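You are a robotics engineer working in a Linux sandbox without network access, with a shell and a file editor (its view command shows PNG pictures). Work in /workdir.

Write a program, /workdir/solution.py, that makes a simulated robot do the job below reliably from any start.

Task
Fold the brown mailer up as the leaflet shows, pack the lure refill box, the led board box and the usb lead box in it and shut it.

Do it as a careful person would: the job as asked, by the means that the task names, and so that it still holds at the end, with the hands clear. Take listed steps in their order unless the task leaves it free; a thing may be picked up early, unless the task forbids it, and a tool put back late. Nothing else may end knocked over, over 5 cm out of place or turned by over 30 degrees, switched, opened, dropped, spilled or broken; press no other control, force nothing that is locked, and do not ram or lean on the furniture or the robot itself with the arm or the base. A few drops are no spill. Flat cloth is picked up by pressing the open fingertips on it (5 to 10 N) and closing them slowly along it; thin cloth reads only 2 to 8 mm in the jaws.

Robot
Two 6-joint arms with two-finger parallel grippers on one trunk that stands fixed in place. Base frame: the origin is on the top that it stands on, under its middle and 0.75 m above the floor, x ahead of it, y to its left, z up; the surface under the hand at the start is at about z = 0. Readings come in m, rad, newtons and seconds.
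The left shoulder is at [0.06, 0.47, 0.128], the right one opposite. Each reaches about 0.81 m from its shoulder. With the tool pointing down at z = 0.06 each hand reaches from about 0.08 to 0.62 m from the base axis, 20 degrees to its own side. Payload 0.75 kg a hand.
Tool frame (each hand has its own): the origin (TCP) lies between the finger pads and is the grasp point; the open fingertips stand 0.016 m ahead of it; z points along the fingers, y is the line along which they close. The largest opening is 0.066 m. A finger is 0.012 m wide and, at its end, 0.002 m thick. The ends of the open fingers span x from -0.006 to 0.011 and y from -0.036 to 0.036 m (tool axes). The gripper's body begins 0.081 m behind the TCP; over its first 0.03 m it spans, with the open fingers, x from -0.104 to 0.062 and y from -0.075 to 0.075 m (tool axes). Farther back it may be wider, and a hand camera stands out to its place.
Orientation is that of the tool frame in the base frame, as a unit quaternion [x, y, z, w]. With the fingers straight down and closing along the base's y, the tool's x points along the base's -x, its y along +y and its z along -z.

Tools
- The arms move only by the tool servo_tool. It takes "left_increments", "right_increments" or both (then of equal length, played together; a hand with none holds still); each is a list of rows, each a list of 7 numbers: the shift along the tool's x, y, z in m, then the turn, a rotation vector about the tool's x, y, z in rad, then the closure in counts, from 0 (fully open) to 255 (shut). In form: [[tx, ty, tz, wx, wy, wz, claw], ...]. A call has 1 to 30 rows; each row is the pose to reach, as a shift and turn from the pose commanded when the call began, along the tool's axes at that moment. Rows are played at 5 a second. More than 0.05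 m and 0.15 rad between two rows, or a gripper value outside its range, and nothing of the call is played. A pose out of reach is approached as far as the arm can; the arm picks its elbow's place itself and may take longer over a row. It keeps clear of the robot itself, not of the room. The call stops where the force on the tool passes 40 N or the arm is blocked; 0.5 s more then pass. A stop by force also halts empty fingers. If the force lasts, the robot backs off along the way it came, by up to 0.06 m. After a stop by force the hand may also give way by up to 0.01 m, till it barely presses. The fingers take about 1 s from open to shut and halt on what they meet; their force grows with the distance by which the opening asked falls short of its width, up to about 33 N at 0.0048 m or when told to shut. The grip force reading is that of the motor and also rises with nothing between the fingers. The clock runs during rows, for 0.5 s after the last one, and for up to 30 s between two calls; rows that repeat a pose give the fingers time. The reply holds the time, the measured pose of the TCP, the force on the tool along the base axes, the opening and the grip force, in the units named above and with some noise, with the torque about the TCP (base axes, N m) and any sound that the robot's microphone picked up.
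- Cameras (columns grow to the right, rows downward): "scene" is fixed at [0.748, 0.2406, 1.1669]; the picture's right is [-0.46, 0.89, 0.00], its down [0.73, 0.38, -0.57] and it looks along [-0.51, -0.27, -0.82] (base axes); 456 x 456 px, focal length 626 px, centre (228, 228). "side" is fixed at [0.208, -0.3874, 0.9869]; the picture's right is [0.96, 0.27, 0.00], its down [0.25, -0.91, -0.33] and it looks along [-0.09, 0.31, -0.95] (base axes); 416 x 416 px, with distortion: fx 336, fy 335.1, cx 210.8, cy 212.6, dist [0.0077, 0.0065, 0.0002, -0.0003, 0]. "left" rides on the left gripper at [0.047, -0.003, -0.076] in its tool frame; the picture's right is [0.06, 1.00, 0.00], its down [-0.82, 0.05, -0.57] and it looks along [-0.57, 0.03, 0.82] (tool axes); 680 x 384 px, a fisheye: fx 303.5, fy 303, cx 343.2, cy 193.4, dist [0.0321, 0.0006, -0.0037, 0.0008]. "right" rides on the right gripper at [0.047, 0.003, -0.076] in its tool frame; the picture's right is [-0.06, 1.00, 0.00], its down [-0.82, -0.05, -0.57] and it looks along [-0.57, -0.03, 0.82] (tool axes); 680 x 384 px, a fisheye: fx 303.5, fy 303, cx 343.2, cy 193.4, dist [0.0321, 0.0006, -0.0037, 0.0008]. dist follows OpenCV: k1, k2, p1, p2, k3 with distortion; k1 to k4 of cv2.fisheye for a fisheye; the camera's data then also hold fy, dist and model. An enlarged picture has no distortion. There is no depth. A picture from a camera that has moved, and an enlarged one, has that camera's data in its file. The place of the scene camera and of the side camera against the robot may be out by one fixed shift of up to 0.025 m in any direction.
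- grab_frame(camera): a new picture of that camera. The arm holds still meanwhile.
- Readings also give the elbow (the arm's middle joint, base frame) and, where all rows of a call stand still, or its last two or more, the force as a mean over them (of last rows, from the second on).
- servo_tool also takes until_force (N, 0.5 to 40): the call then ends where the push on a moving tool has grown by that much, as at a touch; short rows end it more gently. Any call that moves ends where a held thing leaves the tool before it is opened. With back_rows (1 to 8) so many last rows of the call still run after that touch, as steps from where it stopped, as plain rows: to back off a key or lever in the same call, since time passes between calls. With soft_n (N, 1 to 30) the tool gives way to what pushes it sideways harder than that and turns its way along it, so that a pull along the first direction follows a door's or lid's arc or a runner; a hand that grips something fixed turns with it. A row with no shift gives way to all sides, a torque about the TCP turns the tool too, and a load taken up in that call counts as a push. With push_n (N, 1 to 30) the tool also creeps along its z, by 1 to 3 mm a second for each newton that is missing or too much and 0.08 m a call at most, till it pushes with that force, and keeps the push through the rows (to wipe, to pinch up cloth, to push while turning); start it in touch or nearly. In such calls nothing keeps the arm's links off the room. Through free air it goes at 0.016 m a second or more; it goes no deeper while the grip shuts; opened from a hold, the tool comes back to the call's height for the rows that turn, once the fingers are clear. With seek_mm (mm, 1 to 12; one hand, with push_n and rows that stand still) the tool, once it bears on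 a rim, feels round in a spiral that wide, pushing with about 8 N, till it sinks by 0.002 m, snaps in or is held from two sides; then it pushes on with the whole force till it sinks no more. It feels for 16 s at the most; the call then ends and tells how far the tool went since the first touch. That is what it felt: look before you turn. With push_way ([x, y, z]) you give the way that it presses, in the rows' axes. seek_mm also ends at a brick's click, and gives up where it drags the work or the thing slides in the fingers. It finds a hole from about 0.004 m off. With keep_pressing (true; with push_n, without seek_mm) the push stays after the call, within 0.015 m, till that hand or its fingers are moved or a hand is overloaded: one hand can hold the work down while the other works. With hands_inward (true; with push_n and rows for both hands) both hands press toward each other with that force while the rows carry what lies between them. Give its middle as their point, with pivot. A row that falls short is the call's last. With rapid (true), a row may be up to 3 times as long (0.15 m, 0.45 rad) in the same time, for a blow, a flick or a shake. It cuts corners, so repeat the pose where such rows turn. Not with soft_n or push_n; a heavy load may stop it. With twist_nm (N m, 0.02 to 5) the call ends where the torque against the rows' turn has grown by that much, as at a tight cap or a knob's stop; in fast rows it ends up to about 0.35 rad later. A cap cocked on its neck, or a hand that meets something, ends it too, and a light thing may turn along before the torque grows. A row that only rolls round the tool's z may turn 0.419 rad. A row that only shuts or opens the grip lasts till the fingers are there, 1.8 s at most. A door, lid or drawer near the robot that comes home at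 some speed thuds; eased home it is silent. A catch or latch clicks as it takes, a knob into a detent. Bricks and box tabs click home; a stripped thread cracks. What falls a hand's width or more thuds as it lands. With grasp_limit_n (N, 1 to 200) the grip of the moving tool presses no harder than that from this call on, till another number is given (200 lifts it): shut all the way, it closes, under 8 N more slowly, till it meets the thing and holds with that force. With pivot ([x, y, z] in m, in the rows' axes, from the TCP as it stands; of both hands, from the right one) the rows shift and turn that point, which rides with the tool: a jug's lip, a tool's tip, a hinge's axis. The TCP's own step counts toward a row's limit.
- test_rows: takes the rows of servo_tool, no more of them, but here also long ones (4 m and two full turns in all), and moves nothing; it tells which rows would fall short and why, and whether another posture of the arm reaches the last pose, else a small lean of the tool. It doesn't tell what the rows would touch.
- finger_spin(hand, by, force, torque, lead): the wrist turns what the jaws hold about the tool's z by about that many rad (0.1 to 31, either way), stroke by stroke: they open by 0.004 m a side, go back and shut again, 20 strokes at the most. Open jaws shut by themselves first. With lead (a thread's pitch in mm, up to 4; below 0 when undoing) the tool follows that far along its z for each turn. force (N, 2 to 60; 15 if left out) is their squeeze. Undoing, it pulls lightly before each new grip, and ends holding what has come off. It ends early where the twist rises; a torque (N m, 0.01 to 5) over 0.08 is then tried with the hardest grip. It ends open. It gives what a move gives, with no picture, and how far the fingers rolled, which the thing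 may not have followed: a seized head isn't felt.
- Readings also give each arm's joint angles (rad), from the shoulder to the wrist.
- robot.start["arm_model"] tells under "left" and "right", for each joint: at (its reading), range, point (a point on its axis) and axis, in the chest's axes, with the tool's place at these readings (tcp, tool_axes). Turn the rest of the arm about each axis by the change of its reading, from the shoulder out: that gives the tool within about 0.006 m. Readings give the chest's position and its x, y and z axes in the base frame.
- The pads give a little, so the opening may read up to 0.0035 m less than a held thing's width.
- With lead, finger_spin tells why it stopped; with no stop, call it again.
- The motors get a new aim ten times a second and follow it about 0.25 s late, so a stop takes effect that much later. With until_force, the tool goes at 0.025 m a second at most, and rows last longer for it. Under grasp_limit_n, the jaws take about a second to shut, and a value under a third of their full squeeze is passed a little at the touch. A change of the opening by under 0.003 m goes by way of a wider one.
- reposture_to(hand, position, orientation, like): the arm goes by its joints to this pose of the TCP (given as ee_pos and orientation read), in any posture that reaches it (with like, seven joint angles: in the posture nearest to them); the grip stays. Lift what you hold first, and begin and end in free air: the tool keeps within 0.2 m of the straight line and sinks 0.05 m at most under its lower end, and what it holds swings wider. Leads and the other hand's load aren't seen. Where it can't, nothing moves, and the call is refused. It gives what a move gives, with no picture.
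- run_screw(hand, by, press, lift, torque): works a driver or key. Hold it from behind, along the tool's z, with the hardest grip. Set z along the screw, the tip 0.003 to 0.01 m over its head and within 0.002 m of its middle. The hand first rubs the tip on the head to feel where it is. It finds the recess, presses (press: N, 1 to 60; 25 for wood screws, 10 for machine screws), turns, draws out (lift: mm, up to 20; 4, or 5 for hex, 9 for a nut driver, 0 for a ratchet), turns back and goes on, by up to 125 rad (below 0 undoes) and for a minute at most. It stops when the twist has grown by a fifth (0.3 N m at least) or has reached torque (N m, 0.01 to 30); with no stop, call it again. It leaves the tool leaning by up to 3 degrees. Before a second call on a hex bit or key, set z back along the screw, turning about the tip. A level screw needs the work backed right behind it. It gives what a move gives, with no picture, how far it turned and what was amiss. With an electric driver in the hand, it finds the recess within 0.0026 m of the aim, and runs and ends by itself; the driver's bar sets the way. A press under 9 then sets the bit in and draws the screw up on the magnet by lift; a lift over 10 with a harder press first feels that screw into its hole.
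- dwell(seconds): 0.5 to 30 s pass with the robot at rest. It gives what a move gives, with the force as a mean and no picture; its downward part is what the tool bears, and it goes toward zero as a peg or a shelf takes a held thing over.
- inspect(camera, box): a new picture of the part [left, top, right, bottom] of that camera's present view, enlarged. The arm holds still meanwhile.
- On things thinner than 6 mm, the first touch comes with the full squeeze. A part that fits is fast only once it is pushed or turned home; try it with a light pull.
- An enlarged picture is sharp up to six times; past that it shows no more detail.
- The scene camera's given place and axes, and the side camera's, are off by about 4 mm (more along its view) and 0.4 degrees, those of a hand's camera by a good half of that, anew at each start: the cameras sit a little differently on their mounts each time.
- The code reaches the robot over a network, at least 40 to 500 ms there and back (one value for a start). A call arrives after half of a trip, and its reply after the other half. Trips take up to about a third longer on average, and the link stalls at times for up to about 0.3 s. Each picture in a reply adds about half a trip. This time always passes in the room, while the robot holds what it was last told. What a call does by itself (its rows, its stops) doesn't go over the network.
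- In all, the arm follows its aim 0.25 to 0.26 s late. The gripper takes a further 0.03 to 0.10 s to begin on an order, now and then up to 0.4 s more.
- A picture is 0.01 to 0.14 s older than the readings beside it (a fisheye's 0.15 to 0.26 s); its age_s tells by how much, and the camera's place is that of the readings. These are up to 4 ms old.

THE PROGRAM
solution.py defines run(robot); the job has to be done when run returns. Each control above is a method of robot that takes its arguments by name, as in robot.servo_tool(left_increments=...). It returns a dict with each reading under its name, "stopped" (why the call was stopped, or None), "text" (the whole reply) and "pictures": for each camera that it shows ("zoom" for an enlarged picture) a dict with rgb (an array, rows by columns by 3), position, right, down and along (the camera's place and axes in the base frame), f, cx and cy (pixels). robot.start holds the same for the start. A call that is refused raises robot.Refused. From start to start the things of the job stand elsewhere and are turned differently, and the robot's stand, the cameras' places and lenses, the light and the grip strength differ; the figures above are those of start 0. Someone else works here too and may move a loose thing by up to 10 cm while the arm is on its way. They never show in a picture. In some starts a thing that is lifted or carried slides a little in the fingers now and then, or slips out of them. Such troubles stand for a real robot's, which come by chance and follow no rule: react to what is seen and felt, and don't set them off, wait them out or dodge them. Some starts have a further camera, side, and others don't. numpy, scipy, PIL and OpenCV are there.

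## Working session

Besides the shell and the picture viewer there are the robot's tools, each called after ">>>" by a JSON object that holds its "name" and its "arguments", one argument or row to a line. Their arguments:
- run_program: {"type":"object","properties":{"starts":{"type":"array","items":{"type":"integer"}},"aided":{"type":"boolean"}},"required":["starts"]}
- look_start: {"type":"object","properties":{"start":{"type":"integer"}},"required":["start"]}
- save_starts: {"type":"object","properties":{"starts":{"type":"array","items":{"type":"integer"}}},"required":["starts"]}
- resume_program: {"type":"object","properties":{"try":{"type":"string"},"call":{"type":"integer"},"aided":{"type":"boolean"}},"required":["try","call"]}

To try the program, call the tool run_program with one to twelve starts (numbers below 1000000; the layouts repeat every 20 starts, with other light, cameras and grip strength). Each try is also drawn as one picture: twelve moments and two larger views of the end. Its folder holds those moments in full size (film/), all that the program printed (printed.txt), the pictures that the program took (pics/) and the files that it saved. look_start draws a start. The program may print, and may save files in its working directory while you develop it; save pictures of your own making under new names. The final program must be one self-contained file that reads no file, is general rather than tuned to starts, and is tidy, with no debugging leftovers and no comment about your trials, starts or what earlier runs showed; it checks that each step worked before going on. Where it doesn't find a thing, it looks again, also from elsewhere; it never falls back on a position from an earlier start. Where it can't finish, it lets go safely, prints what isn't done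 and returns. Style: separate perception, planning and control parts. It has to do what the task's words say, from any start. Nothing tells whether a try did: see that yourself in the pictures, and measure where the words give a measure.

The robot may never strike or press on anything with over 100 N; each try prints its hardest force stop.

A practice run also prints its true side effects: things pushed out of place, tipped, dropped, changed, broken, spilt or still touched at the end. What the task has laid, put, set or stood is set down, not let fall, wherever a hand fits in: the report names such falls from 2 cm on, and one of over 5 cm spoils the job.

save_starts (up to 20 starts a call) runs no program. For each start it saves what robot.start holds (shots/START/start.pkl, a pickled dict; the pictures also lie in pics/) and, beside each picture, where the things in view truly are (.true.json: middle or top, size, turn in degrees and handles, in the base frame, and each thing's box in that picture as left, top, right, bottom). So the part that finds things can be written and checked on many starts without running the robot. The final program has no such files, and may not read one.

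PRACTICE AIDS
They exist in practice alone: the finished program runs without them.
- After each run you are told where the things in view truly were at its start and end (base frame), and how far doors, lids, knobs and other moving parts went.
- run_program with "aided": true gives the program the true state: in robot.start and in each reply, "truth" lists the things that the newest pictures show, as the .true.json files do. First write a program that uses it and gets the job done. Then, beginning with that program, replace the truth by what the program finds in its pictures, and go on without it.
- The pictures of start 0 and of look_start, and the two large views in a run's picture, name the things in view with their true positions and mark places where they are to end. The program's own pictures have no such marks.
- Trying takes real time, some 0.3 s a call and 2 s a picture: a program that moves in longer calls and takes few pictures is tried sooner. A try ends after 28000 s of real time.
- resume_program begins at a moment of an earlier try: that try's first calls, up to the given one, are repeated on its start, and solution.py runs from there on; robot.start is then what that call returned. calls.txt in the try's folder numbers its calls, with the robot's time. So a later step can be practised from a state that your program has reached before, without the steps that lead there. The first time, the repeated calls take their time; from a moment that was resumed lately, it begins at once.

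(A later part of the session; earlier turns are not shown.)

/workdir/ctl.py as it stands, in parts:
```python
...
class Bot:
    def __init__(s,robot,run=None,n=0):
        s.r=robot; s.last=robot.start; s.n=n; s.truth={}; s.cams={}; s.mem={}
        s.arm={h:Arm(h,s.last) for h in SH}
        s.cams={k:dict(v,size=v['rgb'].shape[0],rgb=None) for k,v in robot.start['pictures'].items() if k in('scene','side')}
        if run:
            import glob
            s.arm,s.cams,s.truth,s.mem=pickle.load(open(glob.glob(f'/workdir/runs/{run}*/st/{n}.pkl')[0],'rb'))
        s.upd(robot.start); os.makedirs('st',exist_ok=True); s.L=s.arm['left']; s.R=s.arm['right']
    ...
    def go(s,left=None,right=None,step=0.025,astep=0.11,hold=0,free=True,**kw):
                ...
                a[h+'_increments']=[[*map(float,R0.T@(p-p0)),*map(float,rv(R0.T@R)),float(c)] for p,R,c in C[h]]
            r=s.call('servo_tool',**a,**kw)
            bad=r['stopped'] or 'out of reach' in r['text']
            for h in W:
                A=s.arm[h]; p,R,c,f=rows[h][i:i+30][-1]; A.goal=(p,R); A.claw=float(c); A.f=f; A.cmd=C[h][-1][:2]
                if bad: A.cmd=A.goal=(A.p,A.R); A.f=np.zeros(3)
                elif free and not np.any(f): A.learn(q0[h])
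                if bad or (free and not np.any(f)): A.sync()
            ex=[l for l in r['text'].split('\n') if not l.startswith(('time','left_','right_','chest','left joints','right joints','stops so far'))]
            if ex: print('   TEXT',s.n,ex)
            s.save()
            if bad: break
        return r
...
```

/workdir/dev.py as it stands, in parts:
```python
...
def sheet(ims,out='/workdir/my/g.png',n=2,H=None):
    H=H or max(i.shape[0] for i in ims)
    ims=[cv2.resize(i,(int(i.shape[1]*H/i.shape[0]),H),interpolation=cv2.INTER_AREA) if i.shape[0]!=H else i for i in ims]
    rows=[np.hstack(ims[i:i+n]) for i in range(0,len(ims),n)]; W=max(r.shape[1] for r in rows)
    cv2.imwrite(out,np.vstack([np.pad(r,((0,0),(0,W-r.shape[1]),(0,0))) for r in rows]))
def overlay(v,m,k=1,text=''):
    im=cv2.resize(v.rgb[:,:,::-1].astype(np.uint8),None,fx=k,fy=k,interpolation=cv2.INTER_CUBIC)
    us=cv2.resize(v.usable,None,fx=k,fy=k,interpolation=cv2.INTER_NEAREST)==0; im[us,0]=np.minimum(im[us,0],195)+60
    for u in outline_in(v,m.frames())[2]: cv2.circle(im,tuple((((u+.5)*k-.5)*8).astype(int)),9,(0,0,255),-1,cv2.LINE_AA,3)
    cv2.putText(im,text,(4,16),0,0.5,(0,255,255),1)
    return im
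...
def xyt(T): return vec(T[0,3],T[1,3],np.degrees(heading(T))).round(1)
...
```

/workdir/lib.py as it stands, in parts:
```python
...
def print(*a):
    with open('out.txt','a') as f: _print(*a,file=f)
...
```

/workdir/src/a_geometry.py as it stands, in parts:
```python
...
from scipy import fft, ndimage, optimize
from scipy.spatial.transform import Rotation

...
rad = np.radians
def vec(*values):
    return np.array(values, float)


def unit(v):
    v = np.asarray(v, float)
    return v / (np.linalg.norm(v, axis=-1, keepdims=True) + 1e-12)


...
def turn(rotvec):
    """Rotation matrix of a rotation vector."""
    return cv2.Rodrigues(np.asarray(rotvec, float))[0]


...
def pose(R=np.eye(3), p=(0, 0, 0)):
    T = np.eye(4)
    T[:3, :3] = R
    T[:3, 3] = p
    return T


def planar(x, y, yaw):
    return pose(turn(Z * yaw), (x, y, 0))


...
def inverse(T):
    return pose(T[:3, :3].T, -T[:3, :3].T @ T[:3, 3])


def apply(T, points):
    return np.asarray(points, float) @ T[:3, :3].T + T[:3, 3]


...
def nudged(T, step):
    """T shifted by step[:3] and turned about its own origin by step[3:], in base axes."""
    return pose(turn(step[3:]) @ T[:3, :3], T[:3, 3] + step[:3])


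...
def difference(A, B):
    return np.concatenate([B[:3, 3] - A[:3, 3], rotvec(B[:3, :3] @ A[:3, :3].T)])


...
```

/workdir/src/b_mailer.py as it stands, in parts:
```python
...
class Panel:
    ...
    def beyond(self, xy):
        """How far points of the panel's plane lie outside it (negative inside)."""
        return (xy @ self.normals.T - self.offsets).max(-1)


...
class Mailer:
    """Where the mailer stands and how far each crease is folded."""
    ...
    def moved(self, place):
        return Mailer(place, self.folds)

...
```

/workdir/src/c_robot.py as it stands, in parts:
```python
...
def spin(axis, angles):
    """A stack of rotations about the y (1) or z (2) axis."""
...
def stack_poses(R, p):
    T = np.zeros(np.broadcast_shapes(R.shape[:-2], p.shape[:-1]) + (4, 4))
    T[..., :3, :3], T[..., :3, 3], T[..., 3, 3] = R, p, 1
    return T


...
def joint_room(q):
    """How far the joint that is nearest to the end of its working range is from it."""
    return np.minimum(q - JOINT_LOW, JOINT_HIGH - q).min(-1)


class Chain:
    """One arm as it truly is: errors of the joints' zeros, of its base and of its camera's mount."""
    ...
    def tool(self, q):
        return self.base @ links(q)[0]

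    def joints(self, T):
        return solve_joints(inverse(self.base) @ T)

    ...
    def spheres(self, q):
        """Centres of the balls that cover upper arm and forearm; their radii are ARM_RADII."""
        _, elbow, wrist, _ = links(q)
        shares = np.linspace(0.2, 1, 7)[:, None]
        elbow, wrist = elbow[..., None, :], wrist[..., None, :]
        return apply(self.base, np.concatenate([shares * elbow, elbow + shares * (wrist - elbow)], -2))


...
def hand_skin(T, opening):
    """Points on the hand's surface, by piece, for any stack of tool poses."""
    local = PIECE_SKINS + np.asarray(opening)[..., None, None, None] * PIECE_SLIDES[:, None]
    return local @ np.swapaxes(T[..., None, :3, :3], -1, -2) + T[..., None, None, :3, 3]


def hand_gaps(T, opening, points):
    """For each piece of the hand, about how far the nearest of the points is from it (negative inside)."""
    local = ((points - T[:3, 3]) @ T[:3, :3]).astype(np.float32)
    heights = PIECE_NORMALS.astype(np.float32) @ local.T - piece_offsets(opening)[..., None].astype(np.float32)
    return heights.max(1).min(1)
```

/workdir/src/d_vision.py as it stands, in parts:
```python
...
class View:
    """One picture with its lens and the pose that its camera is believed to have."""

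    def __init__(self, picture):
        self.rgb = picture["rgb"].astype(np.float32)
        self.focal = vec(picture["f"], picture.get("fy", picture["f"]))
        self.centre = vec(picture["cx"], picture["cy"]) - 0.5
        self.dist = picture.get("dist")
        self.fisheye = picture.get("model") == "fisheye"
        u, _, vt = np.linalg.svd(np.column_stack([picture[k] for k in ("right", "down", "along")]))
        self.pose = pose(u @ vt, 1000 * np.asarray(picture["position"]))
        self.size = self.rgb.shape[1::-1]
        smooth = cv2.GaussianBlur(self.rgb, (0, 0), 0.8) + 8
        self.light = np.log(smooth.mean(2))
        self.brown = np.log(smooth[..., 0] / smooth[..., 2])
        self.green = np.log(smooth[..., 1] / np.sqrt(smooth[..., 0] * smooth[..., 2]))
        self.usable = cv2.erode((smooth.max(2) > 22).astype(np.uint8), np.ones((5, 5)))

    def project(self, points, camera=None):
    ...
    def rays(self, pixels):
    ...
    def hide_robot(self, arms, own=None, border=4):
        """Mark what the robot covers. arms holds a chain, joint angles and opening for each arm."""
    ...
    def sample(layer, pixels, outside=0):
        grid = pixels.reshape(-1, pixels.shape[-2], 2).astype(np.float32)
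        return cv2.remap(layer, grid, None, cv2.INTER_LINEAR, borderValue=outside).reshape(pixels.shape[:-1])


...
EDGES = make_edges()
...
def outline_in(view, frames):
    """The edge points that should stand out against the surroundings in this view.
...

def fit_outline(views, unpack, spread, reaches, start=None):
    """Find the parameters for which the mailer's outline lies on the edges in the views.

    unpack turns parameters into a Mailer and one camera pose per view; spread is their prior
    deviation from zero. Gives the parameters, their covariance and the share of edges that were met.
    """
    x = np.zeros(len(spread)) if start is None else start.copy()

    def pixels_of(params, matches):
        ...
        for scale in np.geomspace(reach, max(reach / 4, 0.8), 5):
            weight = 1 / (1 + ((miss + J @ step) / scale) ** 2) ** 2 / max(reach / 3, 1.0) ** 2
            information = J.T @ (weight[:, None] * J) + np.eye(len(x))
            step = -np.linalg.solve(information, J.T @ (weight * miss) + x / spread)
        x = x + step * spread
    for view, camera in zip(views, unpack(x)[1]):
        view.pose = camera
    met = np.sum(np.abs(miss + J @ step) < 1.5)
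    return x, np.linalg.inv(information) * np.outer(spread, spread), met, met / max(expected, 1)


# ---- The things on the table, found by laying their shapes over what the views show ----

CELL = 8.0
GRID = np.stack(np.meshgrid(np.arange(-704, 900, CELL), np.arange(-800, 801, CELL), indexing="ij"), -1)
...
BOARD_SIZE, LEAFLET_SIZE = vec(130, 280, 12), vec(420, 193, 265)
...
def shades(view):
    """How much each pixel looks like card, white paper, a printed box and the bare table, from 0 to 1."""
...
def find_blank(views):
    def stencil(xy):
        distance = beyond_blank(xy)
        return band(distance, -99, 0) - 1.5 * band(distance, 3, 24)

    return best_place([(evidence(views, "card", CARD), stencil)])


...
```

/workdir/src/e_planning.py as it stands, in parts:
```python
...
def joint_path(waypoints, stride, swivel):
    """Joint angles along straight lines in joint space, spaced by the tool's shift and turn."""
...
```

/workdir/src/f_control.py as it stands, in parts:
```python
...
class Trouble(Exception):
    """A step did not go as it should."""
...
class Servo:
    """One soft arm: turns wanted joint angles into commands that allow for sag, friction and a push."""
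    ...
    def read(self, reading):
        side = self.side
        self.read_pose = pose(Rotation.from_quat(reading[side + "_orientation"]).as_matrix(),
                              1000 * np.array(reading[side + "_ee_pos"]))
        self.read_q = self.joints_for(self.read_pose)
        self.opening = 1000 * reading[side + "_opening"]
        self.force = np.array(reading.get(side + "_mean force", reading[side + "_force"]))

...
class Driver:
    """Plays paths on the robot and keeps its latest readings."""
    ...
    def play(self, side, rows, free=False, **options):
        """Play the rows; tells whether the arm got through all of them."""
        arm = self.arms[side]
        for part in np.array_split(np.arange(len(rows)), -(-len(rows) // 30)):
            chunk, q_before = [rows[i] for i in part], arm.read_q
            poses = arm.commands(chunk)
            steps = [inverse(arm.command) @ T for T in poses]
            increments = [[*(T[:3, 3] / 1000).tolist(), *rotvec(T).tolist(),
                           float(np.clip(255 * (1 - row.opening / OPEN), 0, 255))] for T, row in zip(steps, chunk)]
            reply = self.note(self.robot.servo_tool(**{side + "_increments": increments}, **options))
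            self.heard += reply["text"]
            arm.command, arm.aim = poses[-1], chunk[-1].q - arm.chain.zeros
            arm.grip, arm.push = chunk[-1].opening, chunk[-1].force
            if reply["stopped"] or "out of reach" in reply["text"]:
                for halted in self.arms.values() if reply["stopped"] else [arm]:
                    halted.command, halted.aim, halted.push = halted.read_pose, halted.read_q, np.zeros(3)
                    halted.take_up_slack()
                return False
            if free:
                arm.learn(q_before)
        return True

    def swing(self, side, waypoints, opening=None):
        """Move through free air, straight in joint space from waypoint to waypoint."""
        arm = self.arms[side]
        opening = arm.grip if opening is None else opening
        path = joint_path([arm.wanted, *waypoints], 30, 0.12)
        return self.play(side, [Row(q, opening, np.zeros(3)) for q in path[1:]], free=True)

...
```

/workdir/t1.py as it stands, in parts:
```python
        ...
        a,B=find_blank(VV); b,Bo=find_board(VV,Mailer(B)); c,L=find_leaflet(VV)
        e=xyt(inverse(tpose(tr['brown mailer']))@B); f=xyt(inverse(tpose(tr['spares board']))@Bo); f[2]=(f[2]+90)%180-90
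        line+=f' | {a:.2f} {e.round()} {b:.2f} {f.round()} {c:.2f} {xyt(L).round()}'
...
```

View /workdir/my/g.png

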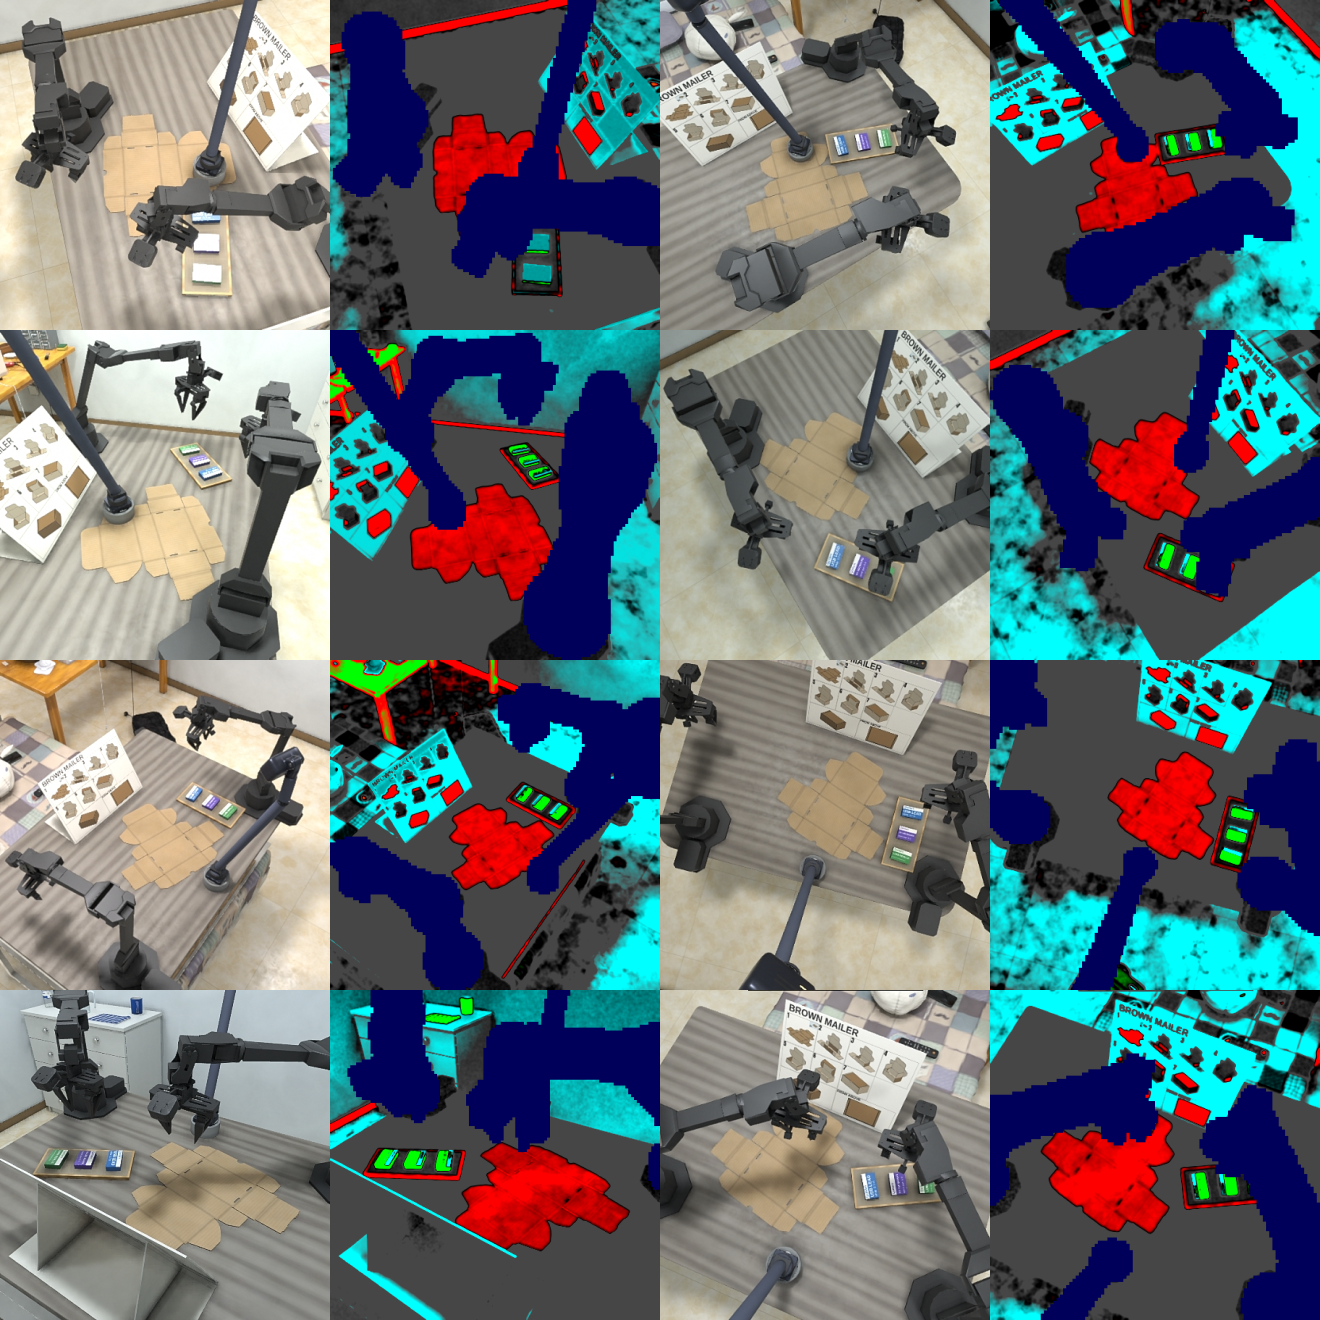

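```bash
cd /workdir
cat >> src/e_planning.py <<'E'


def make_card_points(spacing=7.0):
    """Points that cover the blank, and the panel of each."""
    grid = np.stack(np.meshgrid(np.arange(-224, 225, spacing), np.arange(-119, 286, spacing)), -1).reshape(-1, 2)
    points, panels = [EDGES.point], [EDGES.panel]
    for index, panel in enumerate(PANELS.values()):
        inside = np.vstack([grid[panel.beyond(grid) < -2], panel.outline])
        points.append(np.column_stack([inside, np.full(len(inside), CARD / 2)]))
        panels.append(np.full(len(inside), index))
    return np.vstack(points), np.concatenate(panels)


CARD_POINTS, CARD_PANELS = make_card_points()


def card_points(mailer):
    frames = mailer.frames()
    T = np.array([frames[name] for name in NAMES])[CARD_PANELS]
    return np.einsum("nij,nj->ni", T[:, :3, :3], CARD_POINTS) + T[:, :3, 3]


def box_gap(points, half):
    excess = np.abs(points) - half
    return np.linalg.norm(np.maximum(excess, 0), axis=-1) + np.minimum(excess.max(-1), 0)


def post_gap(points, centre, radius, height):
    return np.maximum(np.linalg.norm(points[..., :2] - centre[:2], axis=-1) - radius, points[..., 2] - height)


class Room:
    """The things that stay where they are. Gaps are measured from any stack of points."""

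    def __init__(self, board=None, leaflet=None):
        self.board, self.leaflet = board, leaflet

    @staticmethod
    def pole_gap(points):
        way = unit(POLE_HIGH - POLE_LOW)
        offset = points - POLE_LOW
        shaft = np.linalg.norm(offset - np.maximum(offset @ way, 0)[..., None] * way, axis=-1) - POLE_RADIUS
        return np.minimum(shaft, post_gap(points, POLE_LOW, FOOT_RADIUS, POLE_LOW[2]))

    @staticmethod
    def base_gap(points):
        points = np.concatenate([points[..., :1], np.abs(points[..., 1:2]), points[..., 2:]], -1)
        shoulder = SHOULDERS["left"]
        return np.minimum.reduce([post_gap(points, shoulder, BASE_RADIUS, 170), post_gap(points, shoulder, PLATE_RADIUS, 25),
                                  box_gap(points - (shoulder * vec(1, 1, 0) - 135 * X), vec(75, 55, 75))])

    def things_gap(self, points):
        gap = np.full(points.shape[:-1], 500.0)
        if self.board is not None:
            local = apply(inverse(self.board), points)
            gap = np.minimum(box_gap(local, BOARD_SIZE * vec(0.5, 0.5, 1)), box_gap(local, vec(52, 128, 30)))
        if self.leaflet is not None:
            local = apply(inverse(self.leaflet), points)
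            slope = local @ unit(vec(0, -LEAFLET_SIZE[2], LEAFLET_SIZE[1])) - LEAFLET_SIZE[1:].prod() / 2 / np.hypot(*LEAFLET_SIZE[1:])
            gap = np.minimum(gap, np.maximum(box_gap(local, LEAFLET_SIZE * vec(0.5, 0.5, 1)), slope) - 10)
        return gap

    def gap(self, points):
        """The robot keeps some distance from itself, which counts as part of it."""
        return np.minimum(np.minimum(self.pole_gap(points), self.base_gap(points)) - 15, self.things_gap(points))

    def arm_gap(self, chain, q, opening):
        """For a stack of postures: how far hand and arm are from the fixed things."""
        skin, balls = hand_skin(chain.tool(q), opening), chain.spheres(q)
        arm = np.minimum(np.minimum(self.pole_gap(balls) - 15, self.things_gap(balls)), balls[..., 2]) - ARM_RADII
        return np.minimum(self.gap(skin).min((-1, -2)), arm.min(-1))


def between_arms(chain, q, opening, other_chain, other_q, other_opening):
    """The gap between the two arms in one posture each."""
    T, U = chain.tool(q), other_chain.tool(other_q)
    skins = [hand_skin(tool, op).reshape(-1, 3) for tool, op in ((T, opening), (U, other_opening))]
    balls = [chain.spheres(q), other_chain.spheres(other_q)]
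    gaps = [hand_gaps(T, opening, skins[1]).min(), hand_gaps(U, other_opening, skins[0]).min(),
            (cdist(balls[0], balls[1]) - ARM_RADII - ARM_RADII[:, None]).min(),
            (cdist(skins[0], balls[1]) - ARM_RADII).min(), (cdist(skins[1], balls[0]) - ARM_RADII).min()]
    return min(gaps)


class Surroundings:
    """All that one arm has to keep clear of while it travels: room, table, card and the other arm."""

    def __init__(self, chain, room, card, other):
        self.chain, self.room, self.card, self.other = chain, room, card, other

    def gaps(self, path, opening):
        gaps = self.room.arm_gap(self.chain, path, opening)
        tools = self.chain.tool(path)
        gaps = np.minimum(gaps, hand_skin(tools, opening)[..., 2].min((-1, -2)))
        for i, (q, T, balls) in enumerate(zip(path, tools, self.chain.spheres(path))):
            gaps[i] = min(gaps[i], between_arms(self.chain, q, opening, *self.other) - 15)
            if len(self.card):
                gaps[i] = min(gaps[i], hand_gaps(T, opening, self.card).min(),
                              (cdist(self.card[::3], balls[6:]) - ARM_RADII[6:]).min())
        return gaps

    def passable(self, waypoints, opening, ends):
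        """Whether the way keeps 25 mm clear; near its ends it may be as tight as they are."""
        for stride in (70, 20):
            path = joint_path(waypoints, stride, stride / 200)
            travel = np.cumsum([0, *np.linalg.norm(np.diff(self.chain.tool(path)[:, :3, 3], axis=0), axis=1)])
            needed = np.minimum(np.minimum(ends[0] - 2 + 0.15 * travel, ends[1] - 2 + 0.15 * (travel[-1] - travel)), 25)
            if np.any(self.gaps(path, opening) < needed):
                return False
        return True

    def route(self, start, goal, opening):
        """Waypoints in joint space from start to goal, or None."""
        ends = self.gaps(np.array([start, goal]), opening)
        rng = np.random.default_rng(0)

        def drawn_off(q, up, back):
            T = self.chain.tool(q)
            return np.clip(self.chain.joints(nudged(T, vec(*(up * Z - back * T[:3, 2]), 0, 0, 0))), JOINT_LOW, JOINT_HIGH)

        def ways_out(q):
            tucked = q - vec(0, 0.45, -0.3, 0, 0, 0)
            return [[], [drawn_off(q, 60, 0)], [drawn_off(q, 30, 60)], [drawn_off(q, 150, 0)], [drawn_off(q, 90, 90)],
                    [drawn_off(q, 40, 30), np.clip(tucked, JOINT_LOW, JOINT_HIGH)]]

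        options = [a + b[::-1] for a in ways_out(start) for b in ways_out(goal)]
        for _ in range(150):
            high = (start + goal) / 2 + rng.normal(0, [0.5, 0.2, 0.3, 0.4, 0.3, 0.5]) - vec(0, 0.6, 0, 0, 0, 0)
            a, b = (ways_out(q)[rng.integers(6)] for q in (start, goal))
            options.append(a + [np.clip(high, JOINT_LOW, JOINT_HIGH)] + b[::-1])
        options = [[start, *vias, goal] for vias in options]
        for waypoints in sorted(options, key=lambda w: np.abs(np.diff(w, axis=0) * vec(2, 2, 2, 1, 1, 0.6)).max(1).sum()):
            if self.passable(waypoints, opening, ends):
                return waypoints[1:]
        return None


def viewpoints(chain, target, distances, tilts, count, rng):
    """Postures in which the hand's camera looks at the target."""
    azimuth, roll = rng.uniform(-np.pi, np.pi, (2, count))
    tilt = rad(rng.uniform(*tilts, count))
    camera = spin(2, azimuth) @ spin(1, np.pi - tilt) @ spin(2, roll)
    R = camera @ turn(Y * np.arctan2(-CAMERA_LOOKS[0], CAMERA_LOOKS[2]) * 0.75)
    eye = target - rng.uniform(*distances, (count, 1)) * camera[..., 2]
    q = chain.joints(stack_poses(R, eye - R @ CAMERA_AT))
    return q[joint_room(q) > 0.05]
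E
python3 - <<'E'
s=open('src/a_geometry.py').read().replace("from scipy.spatial.transform","from scipy.spatial.distance import cdist\nfrom scipy.spatial.transform")
open('src/a_geometry.py','w').write(s)
s=open('src/d_vision.py').read()
s=s.replace('''

# ---- The things on the table''','''

def fit_best(views, unpack, spread, tries, reach):
    """fit_outline from the likeliest of several starts drawn from the prior."""
    def agreement(x):
        mailer, cameras = unpack(x)
        frames, total = mailer.frames(), 0
        for view, camera in zip(views, cameras):
            view.pose = camera
            _, _, pixels, across = outline_in(view, frames)
            if len(pixels):
                sides = pixels[:, None] + reach * vec(-0.8, -0.3, 0.3, 0.8)[:, None] * across[:, None]
                steps = view.sample(view.brown, sides) @ vec(1, 1, -1, -1) / 2
                total += np.sum((np.clip(steps, -0.25, 0.25) - 0.03) * view.sample(view.usable, sides).min(1))
        return total

    starts = [np.zeros(len(spread))]
    if tries:
        draws = np.random.default_rng(0).normal(0, spread, (tries, len(spread)))
        starts += sorted(draws, key=agreement)[-3:]
    reaches = [*np.geomspace(reach, 3, 6), 2.5, 2]
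    best = None
    for start in starts:
        fit = fit_outline(views, unpack, spread, reaches, start)
        best = fit if best is None or fit.met * fit.share > best.met * best.share else best
        if best.share > 0.85:
            break
    for view, camera in zip(views, unpack(best.x)[1]):
        view.pose = camera
    return best


# ---- Calibration of arms and cameras against the flat blank ----

Sighting = namedtuple("Sighting", "source read_q read_pose relative weights")
FIXED_SPREAD = vec(12, 12, 12, .006, .006, .006)
SIGHTING_NOISE = vec(.4, .4, .4, .0012, .0012, .0012)


class Calibration:
    """The errors of both arms and of the fixed cameras, as far as the sightings tell them."""

    SPREADS = {"left": Chain.SPREAD, "right": Chain.SPREAD, "scene": FIXED_SPREAD, "side": FIXED_SPREAD}

    def __init__(self):
        self.errors = {source: 0 * spread for source, spread in self.SPREADS.items()}
        self.sightings = []

    def camera(self, shot, errors=None):
        errors = (errors or self.errors)[shot.source]
        if shot.source in SHOULDERS:
            return Chain(shot.source, errors).camera(shot.read_q, shot.read_pose)
        return nudged(shot.read_pose, errors)

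    def count(self, source):
        return sum(sighting.source == source for sighting in self.sightings)

    def sight(self, view, blank):
        """Fit one view of the flat blank and keep what it tells; gives the fit."""
        guess, rough = self.camera(view), self.count(view.source) < 3
        spread = vec(10, 10, 10, .07, .07, .07) * (1 if rough else 0.5)
        if view.source not in SHOULDERS:
            spread = vec(12, 12, 12, .012, .012, .012)
        reach = 30 if view.source in SHOULDERS else 16
        fit = fit_best([view], lambda x: (blank, [nudged(guess, x)]), spread, 200 if rough else 40, reach)
        if fit.share > 0.7 and fit.met > 50:
            weights = np.linalg.cholesky(np.linalg.inv(fit.covariance + np.diag(SIGHTING_NOISE ** 2))).T
            self.sightings.append(Sighting(view.source, view.read_q, view.read_pose, inverse(blank.place) @ view.pose, weights))
        return fit

    def solve(self, blank):
        """Adjust all errors and the blank's place to the sightings; gives the blank."""
        spread = np.concatenate([*self.SPREADS.values(), [20, 20, 0.05]])
        cuts = np.cumsum([len(s) for s in self.SPREADS.values()])

        def unpack(z):
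            *errors, (x, y, yaw) = np.split(z * spread, cuts)
            return dict(zip(self.SPREADS, errors)), nudged(blank.place, vec(x, y, 0, 0, 0, yaw))

        def misses(z):
            errors, place = unpack(z)
            return np.concatenate([z] + [s.weights @ difference(self.camera(s, errors), place @ s.relative)
                                         for s in self.sightings])

        start = np.concatenate([*self.errors.values(), np.zeros(3)]) / spread
        self.errors, place = unpack(optimize.least_squares(misses, start, loss="soft_l1", f_scale=3, max_nfev=8).x)
        return blank.moved(place)


# ---- The things on the table''')
s=s.replace('''    def __init__(self, picture):
        self.rgb''','''    def __init__(self, picture, source=None, read_q=None):
        self.source, self.read_q = source, read_q
        self.rgb''')
s=s.replace('''self.pose = pose(u @ vt''','''self.pose = self.read_pose = pose(u @ vt''')
s=s.replace("return x, np.linalg.inv(information) * np.outer(spread, spread), met, met / max(expected, 1)","return Fit(x, np.linalg.inv(information) * np.outer(spread, spread), met, met / max(expected, 1))")
s=s.replace('''def fit_outline(''','''Fit = namedtuple("Fit", "x covariance met share")


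def fit_outline(''')
open('src/d_vision.py','w').write(s)
E
cat > src/g_job.py <<'E'


# ======================================================================================
# The job
# ======================================================================================

PARKED = {side: vec(-s * 0.15, -0.75, 2.1, 0, 1.6, 0) for side, s in (("left", -1), ("right", 1))}


class Bench:
    """Moves the arms about safely and looks at things; holds what is known of the scene."""

    def __init__(self, robot):
        self.robot, self.driver = robot, Driver(robot)
        self.arms = self.driver.arms
        self.calibration, self.room, self.mailer = Calibration(), Room(), None
        self.fixed = {name: View(picture, name) for name, picture in robot.start["pictures"].items()
                      if name not in SHOULDERS}
        self.rng = np.random.default_rng(1)

    def posture(self, side):
        arm = self.arms[side]
        return arm.chain, arm.q, arm.opening

    def surroundings(self, side):
        card = card_points(self.mailer) if self.mailer else np.zeros((0, 3))
        return Surroundings(self.arms[side].chain, self.room, card, self.posture(OTHER[side]))

    def travel(self, side, goal, opening=OPEN):
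        arm = self.arms[side]
        waypoints = self.surroundings(side).route(arm.wanted, goal, max(opening, arm.grip))
        if waypoints is None:
            raise Trouble(f"no free way for the {side} arm")
        if not self.driver.swing(side, waypoints, opening):
            raise Trouble(f"the {side} arm was held up on its way")

    def park(self, *sides):
        for side in sides:
            if np.abs(self.arms[side].wanted - PARKED[side]).max() > 0.2:
                self.travel(side, PARKED[side])

    def shoot(self, source, target=None, radius=None):
        """A view from a camera; from a fixed one enlarged round the target, if one is given."""
        if target is None or source in SHOULDERS:
            picture = self.robot.grab_frame(camera=source)["pictures"][source]
        else:
            whole = self.fixed[source]
            half = min(radius * whole.focal[0] / np.linalg.norm(target - whole.pose[:3, 3]), whole.size[0] / 2)
            middle = np.clip(whole.project(target), half, np.array(whole.size) - half)
            box = [int(v) for v in (*(middle - half), *(middle + half))]
            picture = self.robot.inspect(camera=source, box=box)["pictures"]["zoom"]
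        view = View(picture, source, self.arms[source].read_q if source in SHOULDERS else None)
        view.pose = self.calibration.camera(view)
        view.hide_robot([self.posture(side) for side in SHOULDERS], source)
        return view

    def calibrate(self):
        """Look at the flat blank from many postures and learn where hands and cameras truly are."""
        def use(view):
            self.calibration.sight(view, self.mailer)
            self.mailer = self.calibration.solve(self.mailer)
            for name, arm in self.arms.items():
                arm.chain = Chain(name, self.calibration.errors[name])

        for source in self.fixed:
            use(self.shoot(source, apply(self.mailer.place, 60 * Y), 270))
        for side, arm in self.arms.items():
            visited = []
            while self.calibration.count(side) < 7:
                if len(visited) == 14:
                    raise Trouble(f"the {side} hand's camera does not make out the blank")
                self.travel(side, self.fresh_viewpoint(side, visited))
                visited.append(arm.q)
                use(self.shoot(side))
            self.park(side)

    def fresh_viewpoint(self, side, visited):
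        """A free posture that shows the blank and differs most from the visited ones."""
        chain, around = self.arms[side].chain, self.surroundings(side)
        targets = apply(self.mailer.place, self.rng.uniform((-70, -20, 0), (70, 110, 0), (3000, 3)))
        farthest = 300 if visited else 380
        q = viewpoints(chain, targets, (farthest - 110, farthest), (0, 55), len(targets), self.rng)
        scale = vec(3, 2, 2, 1.5, 1.5, 0.7)
        novelty = cdist(q * scale, np.array(visited) * scale).min(1) if visited else -np.abs(q - PARKED[side]).sum(1)
        for candidate in q[np.argsort(-np.minimum(novelty, 2.2) - 0.2 * self.rng.random(len(q)))]:
            if around.gaps(candidate[None], OPEN)[0] > 55:
                return candidate
        raise Trouble(f"the {side} hand cannot get a look at the blank")
E
cat > harness.py <<'E'
"""dev harness: from harness import *; b=begin(robot[,run,n]); mark(b,name)"""
import os
os.environ.setdefault('OMP_NUM_THREADS','1')
from dev import *
import dev,builtins,time,traceback
def log(*a):
    with open('out.txt','a') as f: builtins.print(*a,file=f)
dev.print=log
def short(n): return ''.join(w[0] for w in n.split()).upper()
class Spy:
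    def __init__(s,robot,n=0):
        s.robot=robot; s.start=robot.start; s.Refused=robot.Refused; s.n=n; s.truth={}; s.see(robot.start); s.t=robot.start.get('time',0); s.verbose=True
    def see(s,r):
        for t in s.truth.values(): t['old']=True
        for t in r.get('truth',[]): s.truth[t['name'].replace('brown mailer ','')]=t
    def __getattr__(s,name):
        def f(**k):
            s.n+=1; r=getattr(s.robot,name)(**k); s.see(r); s.t=r.get('time',s.t)
            if name in('servo_tool','dwell'):
                ex=[l for l in r['text'].split('\n') if not l.startswith(('time','left_','right_','chest','left joints','right joints','stops so far'))]
                if ex: log('   TEXT',s.n,[e[:170] for e in ex])
            return r
        return f
    def angles(s):
        if 'brown mailer' not in s.truth: return ''
        m=s.truth['brown mailer']
        return '| '+' '.join(f"{short(n)}={t['now']:.0f}{'?' if t.get('old') else ''}" for n,t in sorted(s.truth.items()) if 'now' in t and abs(t['now'])>1.5)+f" | {[round(1000*c) for c in m['centre']]} {m['yaw']:.0f} t{m['tilt']}"
def mark(b,name):
    r=b.robot; b.robot=b.driver.robot=None
    os.makedirs('st',exist_ok=True); pickle.dump((b,r.truth),open(f'st/{r.n}.pkl','wb')); b.robot=b.driver.robot=r
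    log(f'== {name} call {r.n} t={r.t:.0f} cpu={time.process_time():.0f}',r.angles())
def begin(robot,run=None,n=0,cls=None):
    r=Spy(robot,n)
    if run is None: return (cls or Bench)(r)
    b,tr=pickle.load(open(glob.glob(f'/workdir/runs/{run}*/st/{n}.pkl')[0],'rb')); r.truth={**tr,**r.truth}
    b.robot=b.driver.robot=r
    if cls: b.__class__=cls
    return b
def keep(b,v,name,m=None,k=1):
    cv2.imwrite(name+'.png',overlay(v,m,k) if m else v.rgb[:,:,::-1].astype(np.uint8)); pickle.dump((v,b.mailer,dict(b.robot.truth)),open(name+'.pkl','wb'))
def snap(b,name,cam='scene',at=(0,20,40),r=190):
    v=b.shoot(cam,apply(b.mailer.place,at),r); keep(b,v,name); return v
def show(b,side,tag='',finger=0):
    a=b.arms[side]; M=b.mailer.place; T=a.tool
    log(f'[{b.robot.n}] {tag} {side[0]} tip',apply(inverse(M)@T,(0,finger*a.opening/2,TIP)).round(1),'err',(M[:3,:3].T@(T[:3,3]-a.chain.tool(a.wanted)[:3,3])).round(1),'F',(M[:3,:3].T@a.force).round(0),'op',round(a.opening,1),b.robot.angles())
E
cat > solution.py <<'E'
import sys; sys.path.insert(0,'/workdir')
from harness import *
def run(robot):
    b=begin(robot); tr=b.robot.truth
    b.room=Room(planar(221,-322,rad(-91)),planar(592,-40,rad(-90)))
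    b.park('left','right')
    V=[b.shoot(c) for c in b.fixed]
    for v in V: v.shades=shades(v); keep(b,v,'p'+v.source)
    sc,P=find_blank(V); b.mailer=Mailer(P); log(sc,xyt(P))
    old=Calibration.sight
    def sight(s,v,m):
        f=old(s,v,m); log(v.source,f.met,round(f.share,2),f.x[:3].round(1),np.degrees(f.x[3:]).round(1),xyt(m.place)); keep(b,v,f'c{b.robot.n}',m); return f
    Calibration.sight=sight
    b.calibrate()
    for k,e in b.calibration.errors.items(): log(k,(e*np.where(Calibration.SPREADS[k]<1,57.3,1)).round(1))
    log(xyt(b.mailer.place)); mark(b,'calibrated')
E
```

```text
(no output)
```

>>> {"name": "run_program", "arguments": {
  "starts": [8],
  "aided": true
}}

```text
start 8: the program ran to its end; ended at 206 s after 42 calls; force stops 0; side effects: none; picture: runs/017_start8/film.png
truly, at the start (base frame, m): brown mailer middle [0.206, -0.016, 0.002], turned -109.0 degrees; lure refill box middle [0.133, -0.321, 0.02], turned -94.0 degrees; brown mailer inside top [0.21, -0.018, 0.003], turned -109.0 degrees; led board box middle [0.221, -0.322, 0.02], turned -91.0 degrees; usb lead box middle [0.309, -0.322, 0.021], turned -87.0 degrees; spares board middle [0.221, -0.322, 0.006], turned -91.0 degrees; brown mailer right lid wing middle [0.338, -0.172, 0.002], turned to 0.0 degrees (shut 90.0, open 0.0); brown mailer right back ear middle [0.251, -0.153, 0.002], turned to 0.0 degrees (shut 90.0, open 0.0); brown mailer right inner wall middle [0.143, -0.2, 0.002], turned to 0.0 degrees (shut 90.0, open 0.0); brown mailer left inner wall middle [0.269, 0.167, 0.002], turned to 0.0 degrees (shut 90.0, open 0.0); brown mailer right wall top middle [0.154, -0.168, 0.002], turned to 0.0 degrees (shut 90.0, open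 0.0); brown mailer right outer wall middle [0.166, -0.135, 0.002], turned to -0.0 degrees (shut 90.0, open 0.0); brown mailer left wall top middle [0.258, 0.135, 0.002], turned to 0.0 degrees (shut 90.0, open 0.0); brown mailer lid middle [0.371, -0.073, 0.002], turned to -0.0 degrees (shut 90.0, open 0.0); brown mailer tuck flap middle [0.449, -0.099, 0.002], turned to -0.0 degrees (shut 90.0, open 0.0); brown mailer back wall middle [0.29, -0.045, 0.002], turned to -0.0 degrees (shut 90.0, open 0.0)
truly, at the end (base frame, m): brown mailer middle [0.206, -0.016, 0.002], turned -109.0 degrees; lure refill box middle [0.133, -0.321, 0.02], turned -94.0 degrees; brown mailer inside top [0.21, -0.018, 0.003], turned -109.0 degrees; led board box middle [0.221, -0.322, 0.02], turned -91.0 degrees; usb lead box middle [0.309, -0.322, 0.021], turned -87.0 degrees; spares board middle [0.221, -0.322, 0.006], turned -91.0 degrees; brown mailer right inner wall middle [0.143, -0.2, 0.002], turned to 0.0 degrees (shut 90.0, open 0.0); brown mailer right wall top middle [0.154, -0.168, 0.002], turned to 0.0 degrees (shut 90.0, open 0.0); brown mailer right lid wing middle [0.338, -0.172, 0.002], turned to 0.0 degrees (shut 90.0, open 0.0); brown mailer right back ear middle [0.251, -0.153, 0.002], turned to 0.0 degrees (shut 90.0, open 0.0); brown mailer left inner wall middle [0.269, 0.167, 0.002], turned to 0.0 degrees (shut 90.0, open 0.0); brown mailer right outer wall middle [0.166, -0.135, 0.002], turned to -0.0 degrees (shut 90.0, open 0.0); brown mailer left wall top middle [0.258, 0.135, 0.002], turned to 0.0 degrees (shut 90.0, open 0.0)
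truly, parts that move: brown mailer right lid wing turns from 90 (shut) to 0 (open) degrees: 0 at the start, 0 to 0 on the way, 0 at the end; brown mailer right back ear turns from 90 (shut) to 0 (open) degrees: 0 at the start, 0 to 0 on the way, 0 at the end; brown mailer right inner wall turns from 90 (shut) to 0 (open) degrees: 0 at the start, 0 to 0 on the way, 0 at the end; brown mailer left inner wall turns from 90 (shut) to 0 (open) degrees: 0 at the start, 0 to 0 on the way, 0 at the end; brown mailer right wall top turns from 90 (shut) to 0 (open) degrees: 0 at the start, 0 to 0 on the way, 0 at the end; brown mailer right outer wall turns from 90 (shut) to 0 (open) degrees: -0 at the start, -0 to -0 on the way, -0 at the end; brown mailer left wall top turns from 90 (shut) to 0 (open) degrees: 0 at the start, 0 to 0 on the way, 0 at the end; brown mailer lid turns from 90 (shut) to 0 (open) degrees: -0 at the start, -0 to -0 on the way, -0 at the end
```

```bash
cd /workdir; ./o 4 240 'c*' 'p*'
```

```text
/workdir/runs/017_start8
0.7257904 [ 192.  -24. -108.]
scene 267 0.99 [-15.4  -5.1  -5.5] [-0.3 -0.1  0.9] [ 192.  -24. -108.]
side 295 0.99 [-3.6  2.9 -3.4] [ 0.1 -0.  -0.2] [ 193.   -26.3 -108.9]
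left 224 0.95 [-12.2 -16.3   5.9] [-2.9  3.   3.6] [ 195.2  -27.6 -108.8]
left 146 0.98 [ 3.7  3.2 -1.4] [1.  0.1 1.3] [ 200.9  -23.5 -108.8]
left 197 0.97 [-3.3 -0.8 -0.2] [-0.3 -0.4 -0. ] [ 202.8  -22.  -108.8]
left 90 0.95 [-0.6  0.5  0.2] [-0.6 -0.3  0.2] [ 205.   -21.7 -108.8]
left 188 0.99 [ 0.1  0.6 -0.5] [-0.2  0.1 -0.1] [ 207.4  -21.7 -108.9]
left 134 0.97 [-0.2 -0.3  0.5] [0.1 0.1 0.1] [ 206.9  -22.1 -108.8]
left 149 0.96 [ 1.2  0.8 -0.5] [ 0.1  0.1 -0. ] [ 207.1  -22.1 -108.9]
right 160 0.94 [11.6 -6.4 -8.7] [-5.5 -5.9  6.3] [ 206.3  -22.2 -108.8]
right 121 0.95 [-2.   2.4 -2.6] [-0.9 -0.2 -0.4] [ 205.5  -23.1 -108.9]
right 119 0.94 [ 3.2 -2.5 -0.8] [ 0.6  0.2 -0.1] [ 205.8  -24.5 -108.9]
right 124 0.95 [-1.2  3.   0.2] [-0.6 -0.  -0.1] [ 203.7  -23.5 -109. ]
right 117 0.94 [ 0.5  0.4 -0.2] [ 0.1 -0.1 -0. ] [ 203.   -23.3 -109. ]
right 153 0.92 [0.  1.1 0.6] [ 0.2 -0.2  0.2] [ 202.8  -23.2 -109. ]
right 67 0.89 [-2.3 -1.6  0.6] [ 0.1 -0.2 -0.3] [ 202.8  -23.1 -109. ]
left [ 1.  -0.  -0.7 -4.2 -0.3 -2.  -5.5 -1.9 -1.4  0.   0.2  0.  -2.5 -0.3  2.6  0.2 -0.  -0. ]
right [ 2.1  0.1  0.4 -7.1  1.7 -2.7  2.4 -0.   0.2 -0.4 -0.3  0.  -1.4  2.8  3.2 -0.2 -0.1 -0.1]
scene [10.5  4.9 -4.1 -0.3 -0.1 -0.1]
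side [ 5.8  6.1 -3.5  0.1 -0.  -0.3]
[ 202.8  -22.8 -109. ]
== calibrated call 42 t=206 cpu=84 |  | [206, -16, 2] -109 t0
```

```bash
cd /workdir; cat > t4.py <<'E'
from dev import *
ims=[]
for s,h in ((8,'left'),(8,'right'),(3,'left')):
    st=pickle.load(open(f'shots/{s}/start.pkl','rb')); v=View(st['pictures'][h]); a=Servo(h,st)
    x0,y0=(205,95); k=4
    im=cv2.resize(v.rgb[y0:y0+85,x0:x0+280,::-1].astype(np.uint8),None,fx=k,fy=k,interpolation=cv2.INTER_CUBIC)
    im=(255*(im/255.)**0.7).astype(np.uint8)
    for sy in(-1,1):
        for P in ((-5,33*sy,16),(8,33*sy,16),(-5,35*sy,16),(-5-.38*15,(35+.37*15)*sy,1),(8+.37*15,33*sy,1)):
            u=(v.project(apply(a.tool,P))-(x0,y0)+.5)*k; cv2.circle(im,tuple(u.astype(int)),2,(0,0,255),-1)
    ims.append(im)
sheet(ims,n=1)
E
python3 t4.py
```

```text
(no output)
```

View /workdir/my/g.png

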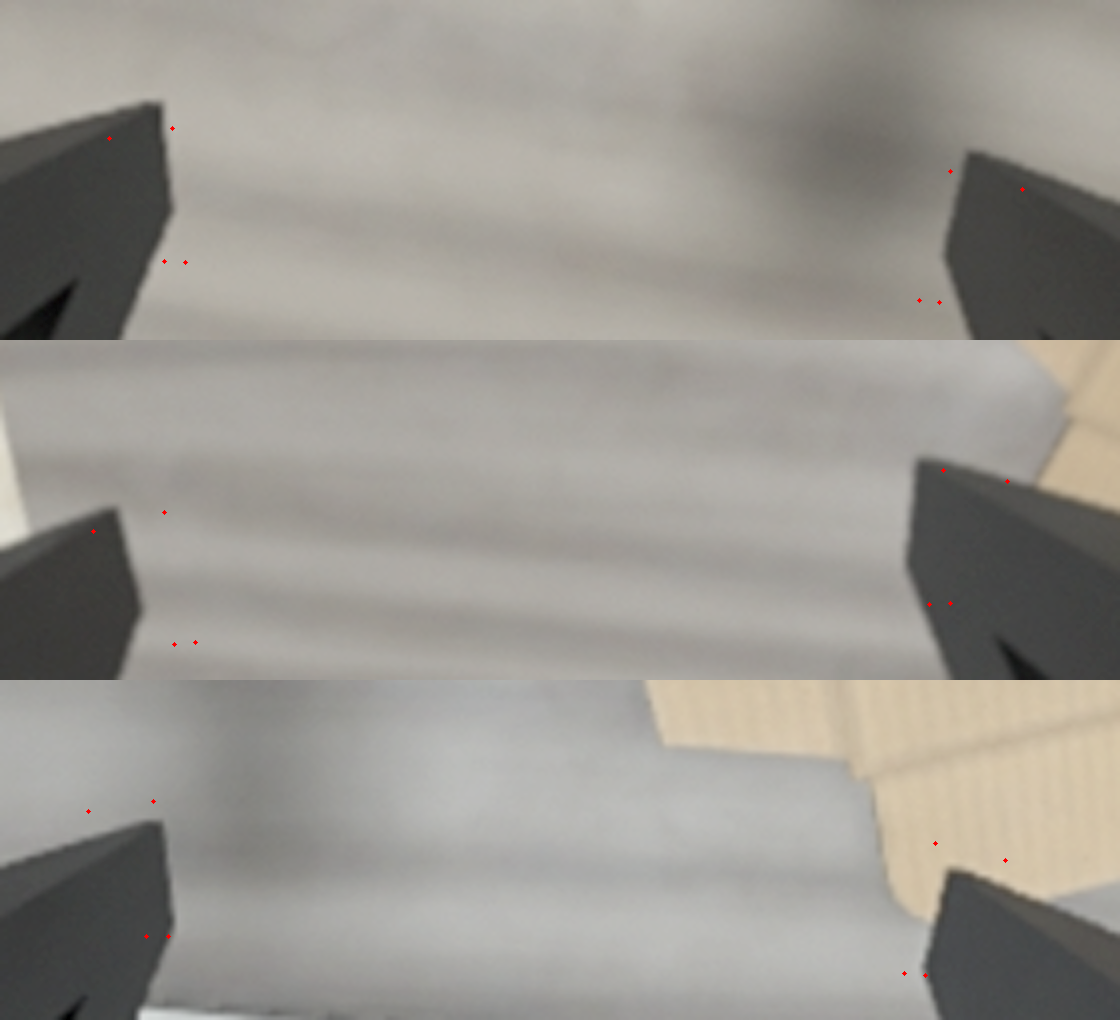

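```bash
cd /workdir; python3 - <<'E'
s=open('src/d_vision.py').read()
s=s.replace('''Sighting = namedtuple("Sighting", "source read_q read_pose relative weights")
''','''Sighting = namedtuple("Sighting", "source read_q read_pose relative weights")
TIP_CORNERS = np.array([(-5.0, -33.0, TIP), (-5.0, 33.0, TIP)])
''')
s=s.replace('''class Calibration:
''','''def find_tips(view, mount):
    """The pixels of the far corners of the open fingertips in a hand camera's view."""
    found = []
    for expected, inward in zip(view.project(TIP_CORNERS, mount), (1, -1)):
        window = expected + np.stack(np.meshgrid(*[np.arange(-22, 22, 0.25)] * 2), -1)
        grey = view.sample(view.rgb.mean(2), window).astype(np.uint8)
        dark = window[cv2.threshold(grey, 0, 1, cv2.THRESH_BINARY_INV | cv2.THRESH_OTSU)[1] > 0]
        found.append(dark[np.argsort(dark @ vec(inward, -1))[-6:]].mean(0))
    return np.array(found)


class Calibration:
''')
open('src/d_vision.py','w').write(s)
E
cat > t4.py <<'E'
from dev import *
R=[]
for s in range(20):
  for h in SHOULDERS:
    st=pickle.load(open(f'shots/{s}/start.pkl','rb')); v=View(st['pictures'][h]); a=Servo(h,st); mt=inverse(a.read_pose)@v.pose
    u=find_tips(v,mt); v.pose=mt; r=v.rays(u); P=mt[:3,3]+r*((16-mt[2,3])/r[:,2])[:,None]; R.append(P[:,:2].ravel())
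    if s==8: print(h,mt[:3,3],P,u)
R=np.array(R); print(np.median(R,0),R.mean(0),R.std(0)); print(np.sort(R[:,3]-R[:,1]), np.sort(R[:,2]-R[:,0]))
for h,e in (('left',(-2.5,-.5,1.85,.0026,0,0)),('right',(-1.15,2.75,1.0,-.0033,0,-.0016))):
    U=[]
    for i in range(12):
        p,r,tr=pickle.load(open(f'runs/016_start8/{h}{i}.pkl','rb')); v=View(p); a=Servo(h,r); mt=inverse(a.read_pose)@v.pose; U.append(find_tips(v,mt))
    print(np.std(U,0).ravel()); u=np.median(U,0); v.pose=mt=nudged(mt,vec(*e)); r=v.rays(u); print(h,mt[:3,3]+r*((16-mt[2,3])/r[:,2])[:,None])
E
python3 t4.py
```

```text
left [ 47.51  -3.45 -76.32] [[  3.51 -33.71  16.  ]
 [  4.03  34.14  16.  ]] [[246.78 138.51]
 [442.71 147.92]]
right [ 47.7    2.58 -76.13] [[  4.31 -37.31  16.  ]
 [  3.66  30.59  16.  ]] [[236.46 148.31]
 [432.52 138.83]]
[  3.58 -32.85   3.6   32.63] [  3.54 -32.4    3.43  32.32] [0.74 2.54 1.45 2.7 ]
[55.82 56.11 57.42 57.53 60.24 61.48 61.72 63.45 63.67 63.82 64.55 64.7  65.   65.03 65.06 65.08 65.11 65.2  65.46 65.52 65.55 65.56 65.79 65.82 65.94 66.13 66.15 66.16 66.18 66.42 66.88 67.13 67.19
 67.49 67.54 67.78 67.85 67.9  68.18 69.05] [-9.41 -0.65 -0.55 -0.51 -0.46 -0.38 -0.35 -0.34 -0.31 -0.28 -0.28 -0.26 -0.22 -0.21 -0.17 -0.14 -0.08 -0.07 -0.02  0.04  0.07  0.09  0.13  0.18  0.22  0.23  0.23  0.26  0.27  0.28  0.3   0.34  0.35
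  0.35  0.37  0.39  0.44  0.52  0.55  4.64]
[10.4   2.65  6.13  1.28]
left [[  2.94 -33.08  16.  ]
 [  3.47  33.24  16.  ]]
[11.29  6.75  7.2   2.77]
right [[  3.72 -32.82  16.  ]
 [  3.1   33.83  16.  ]]
```

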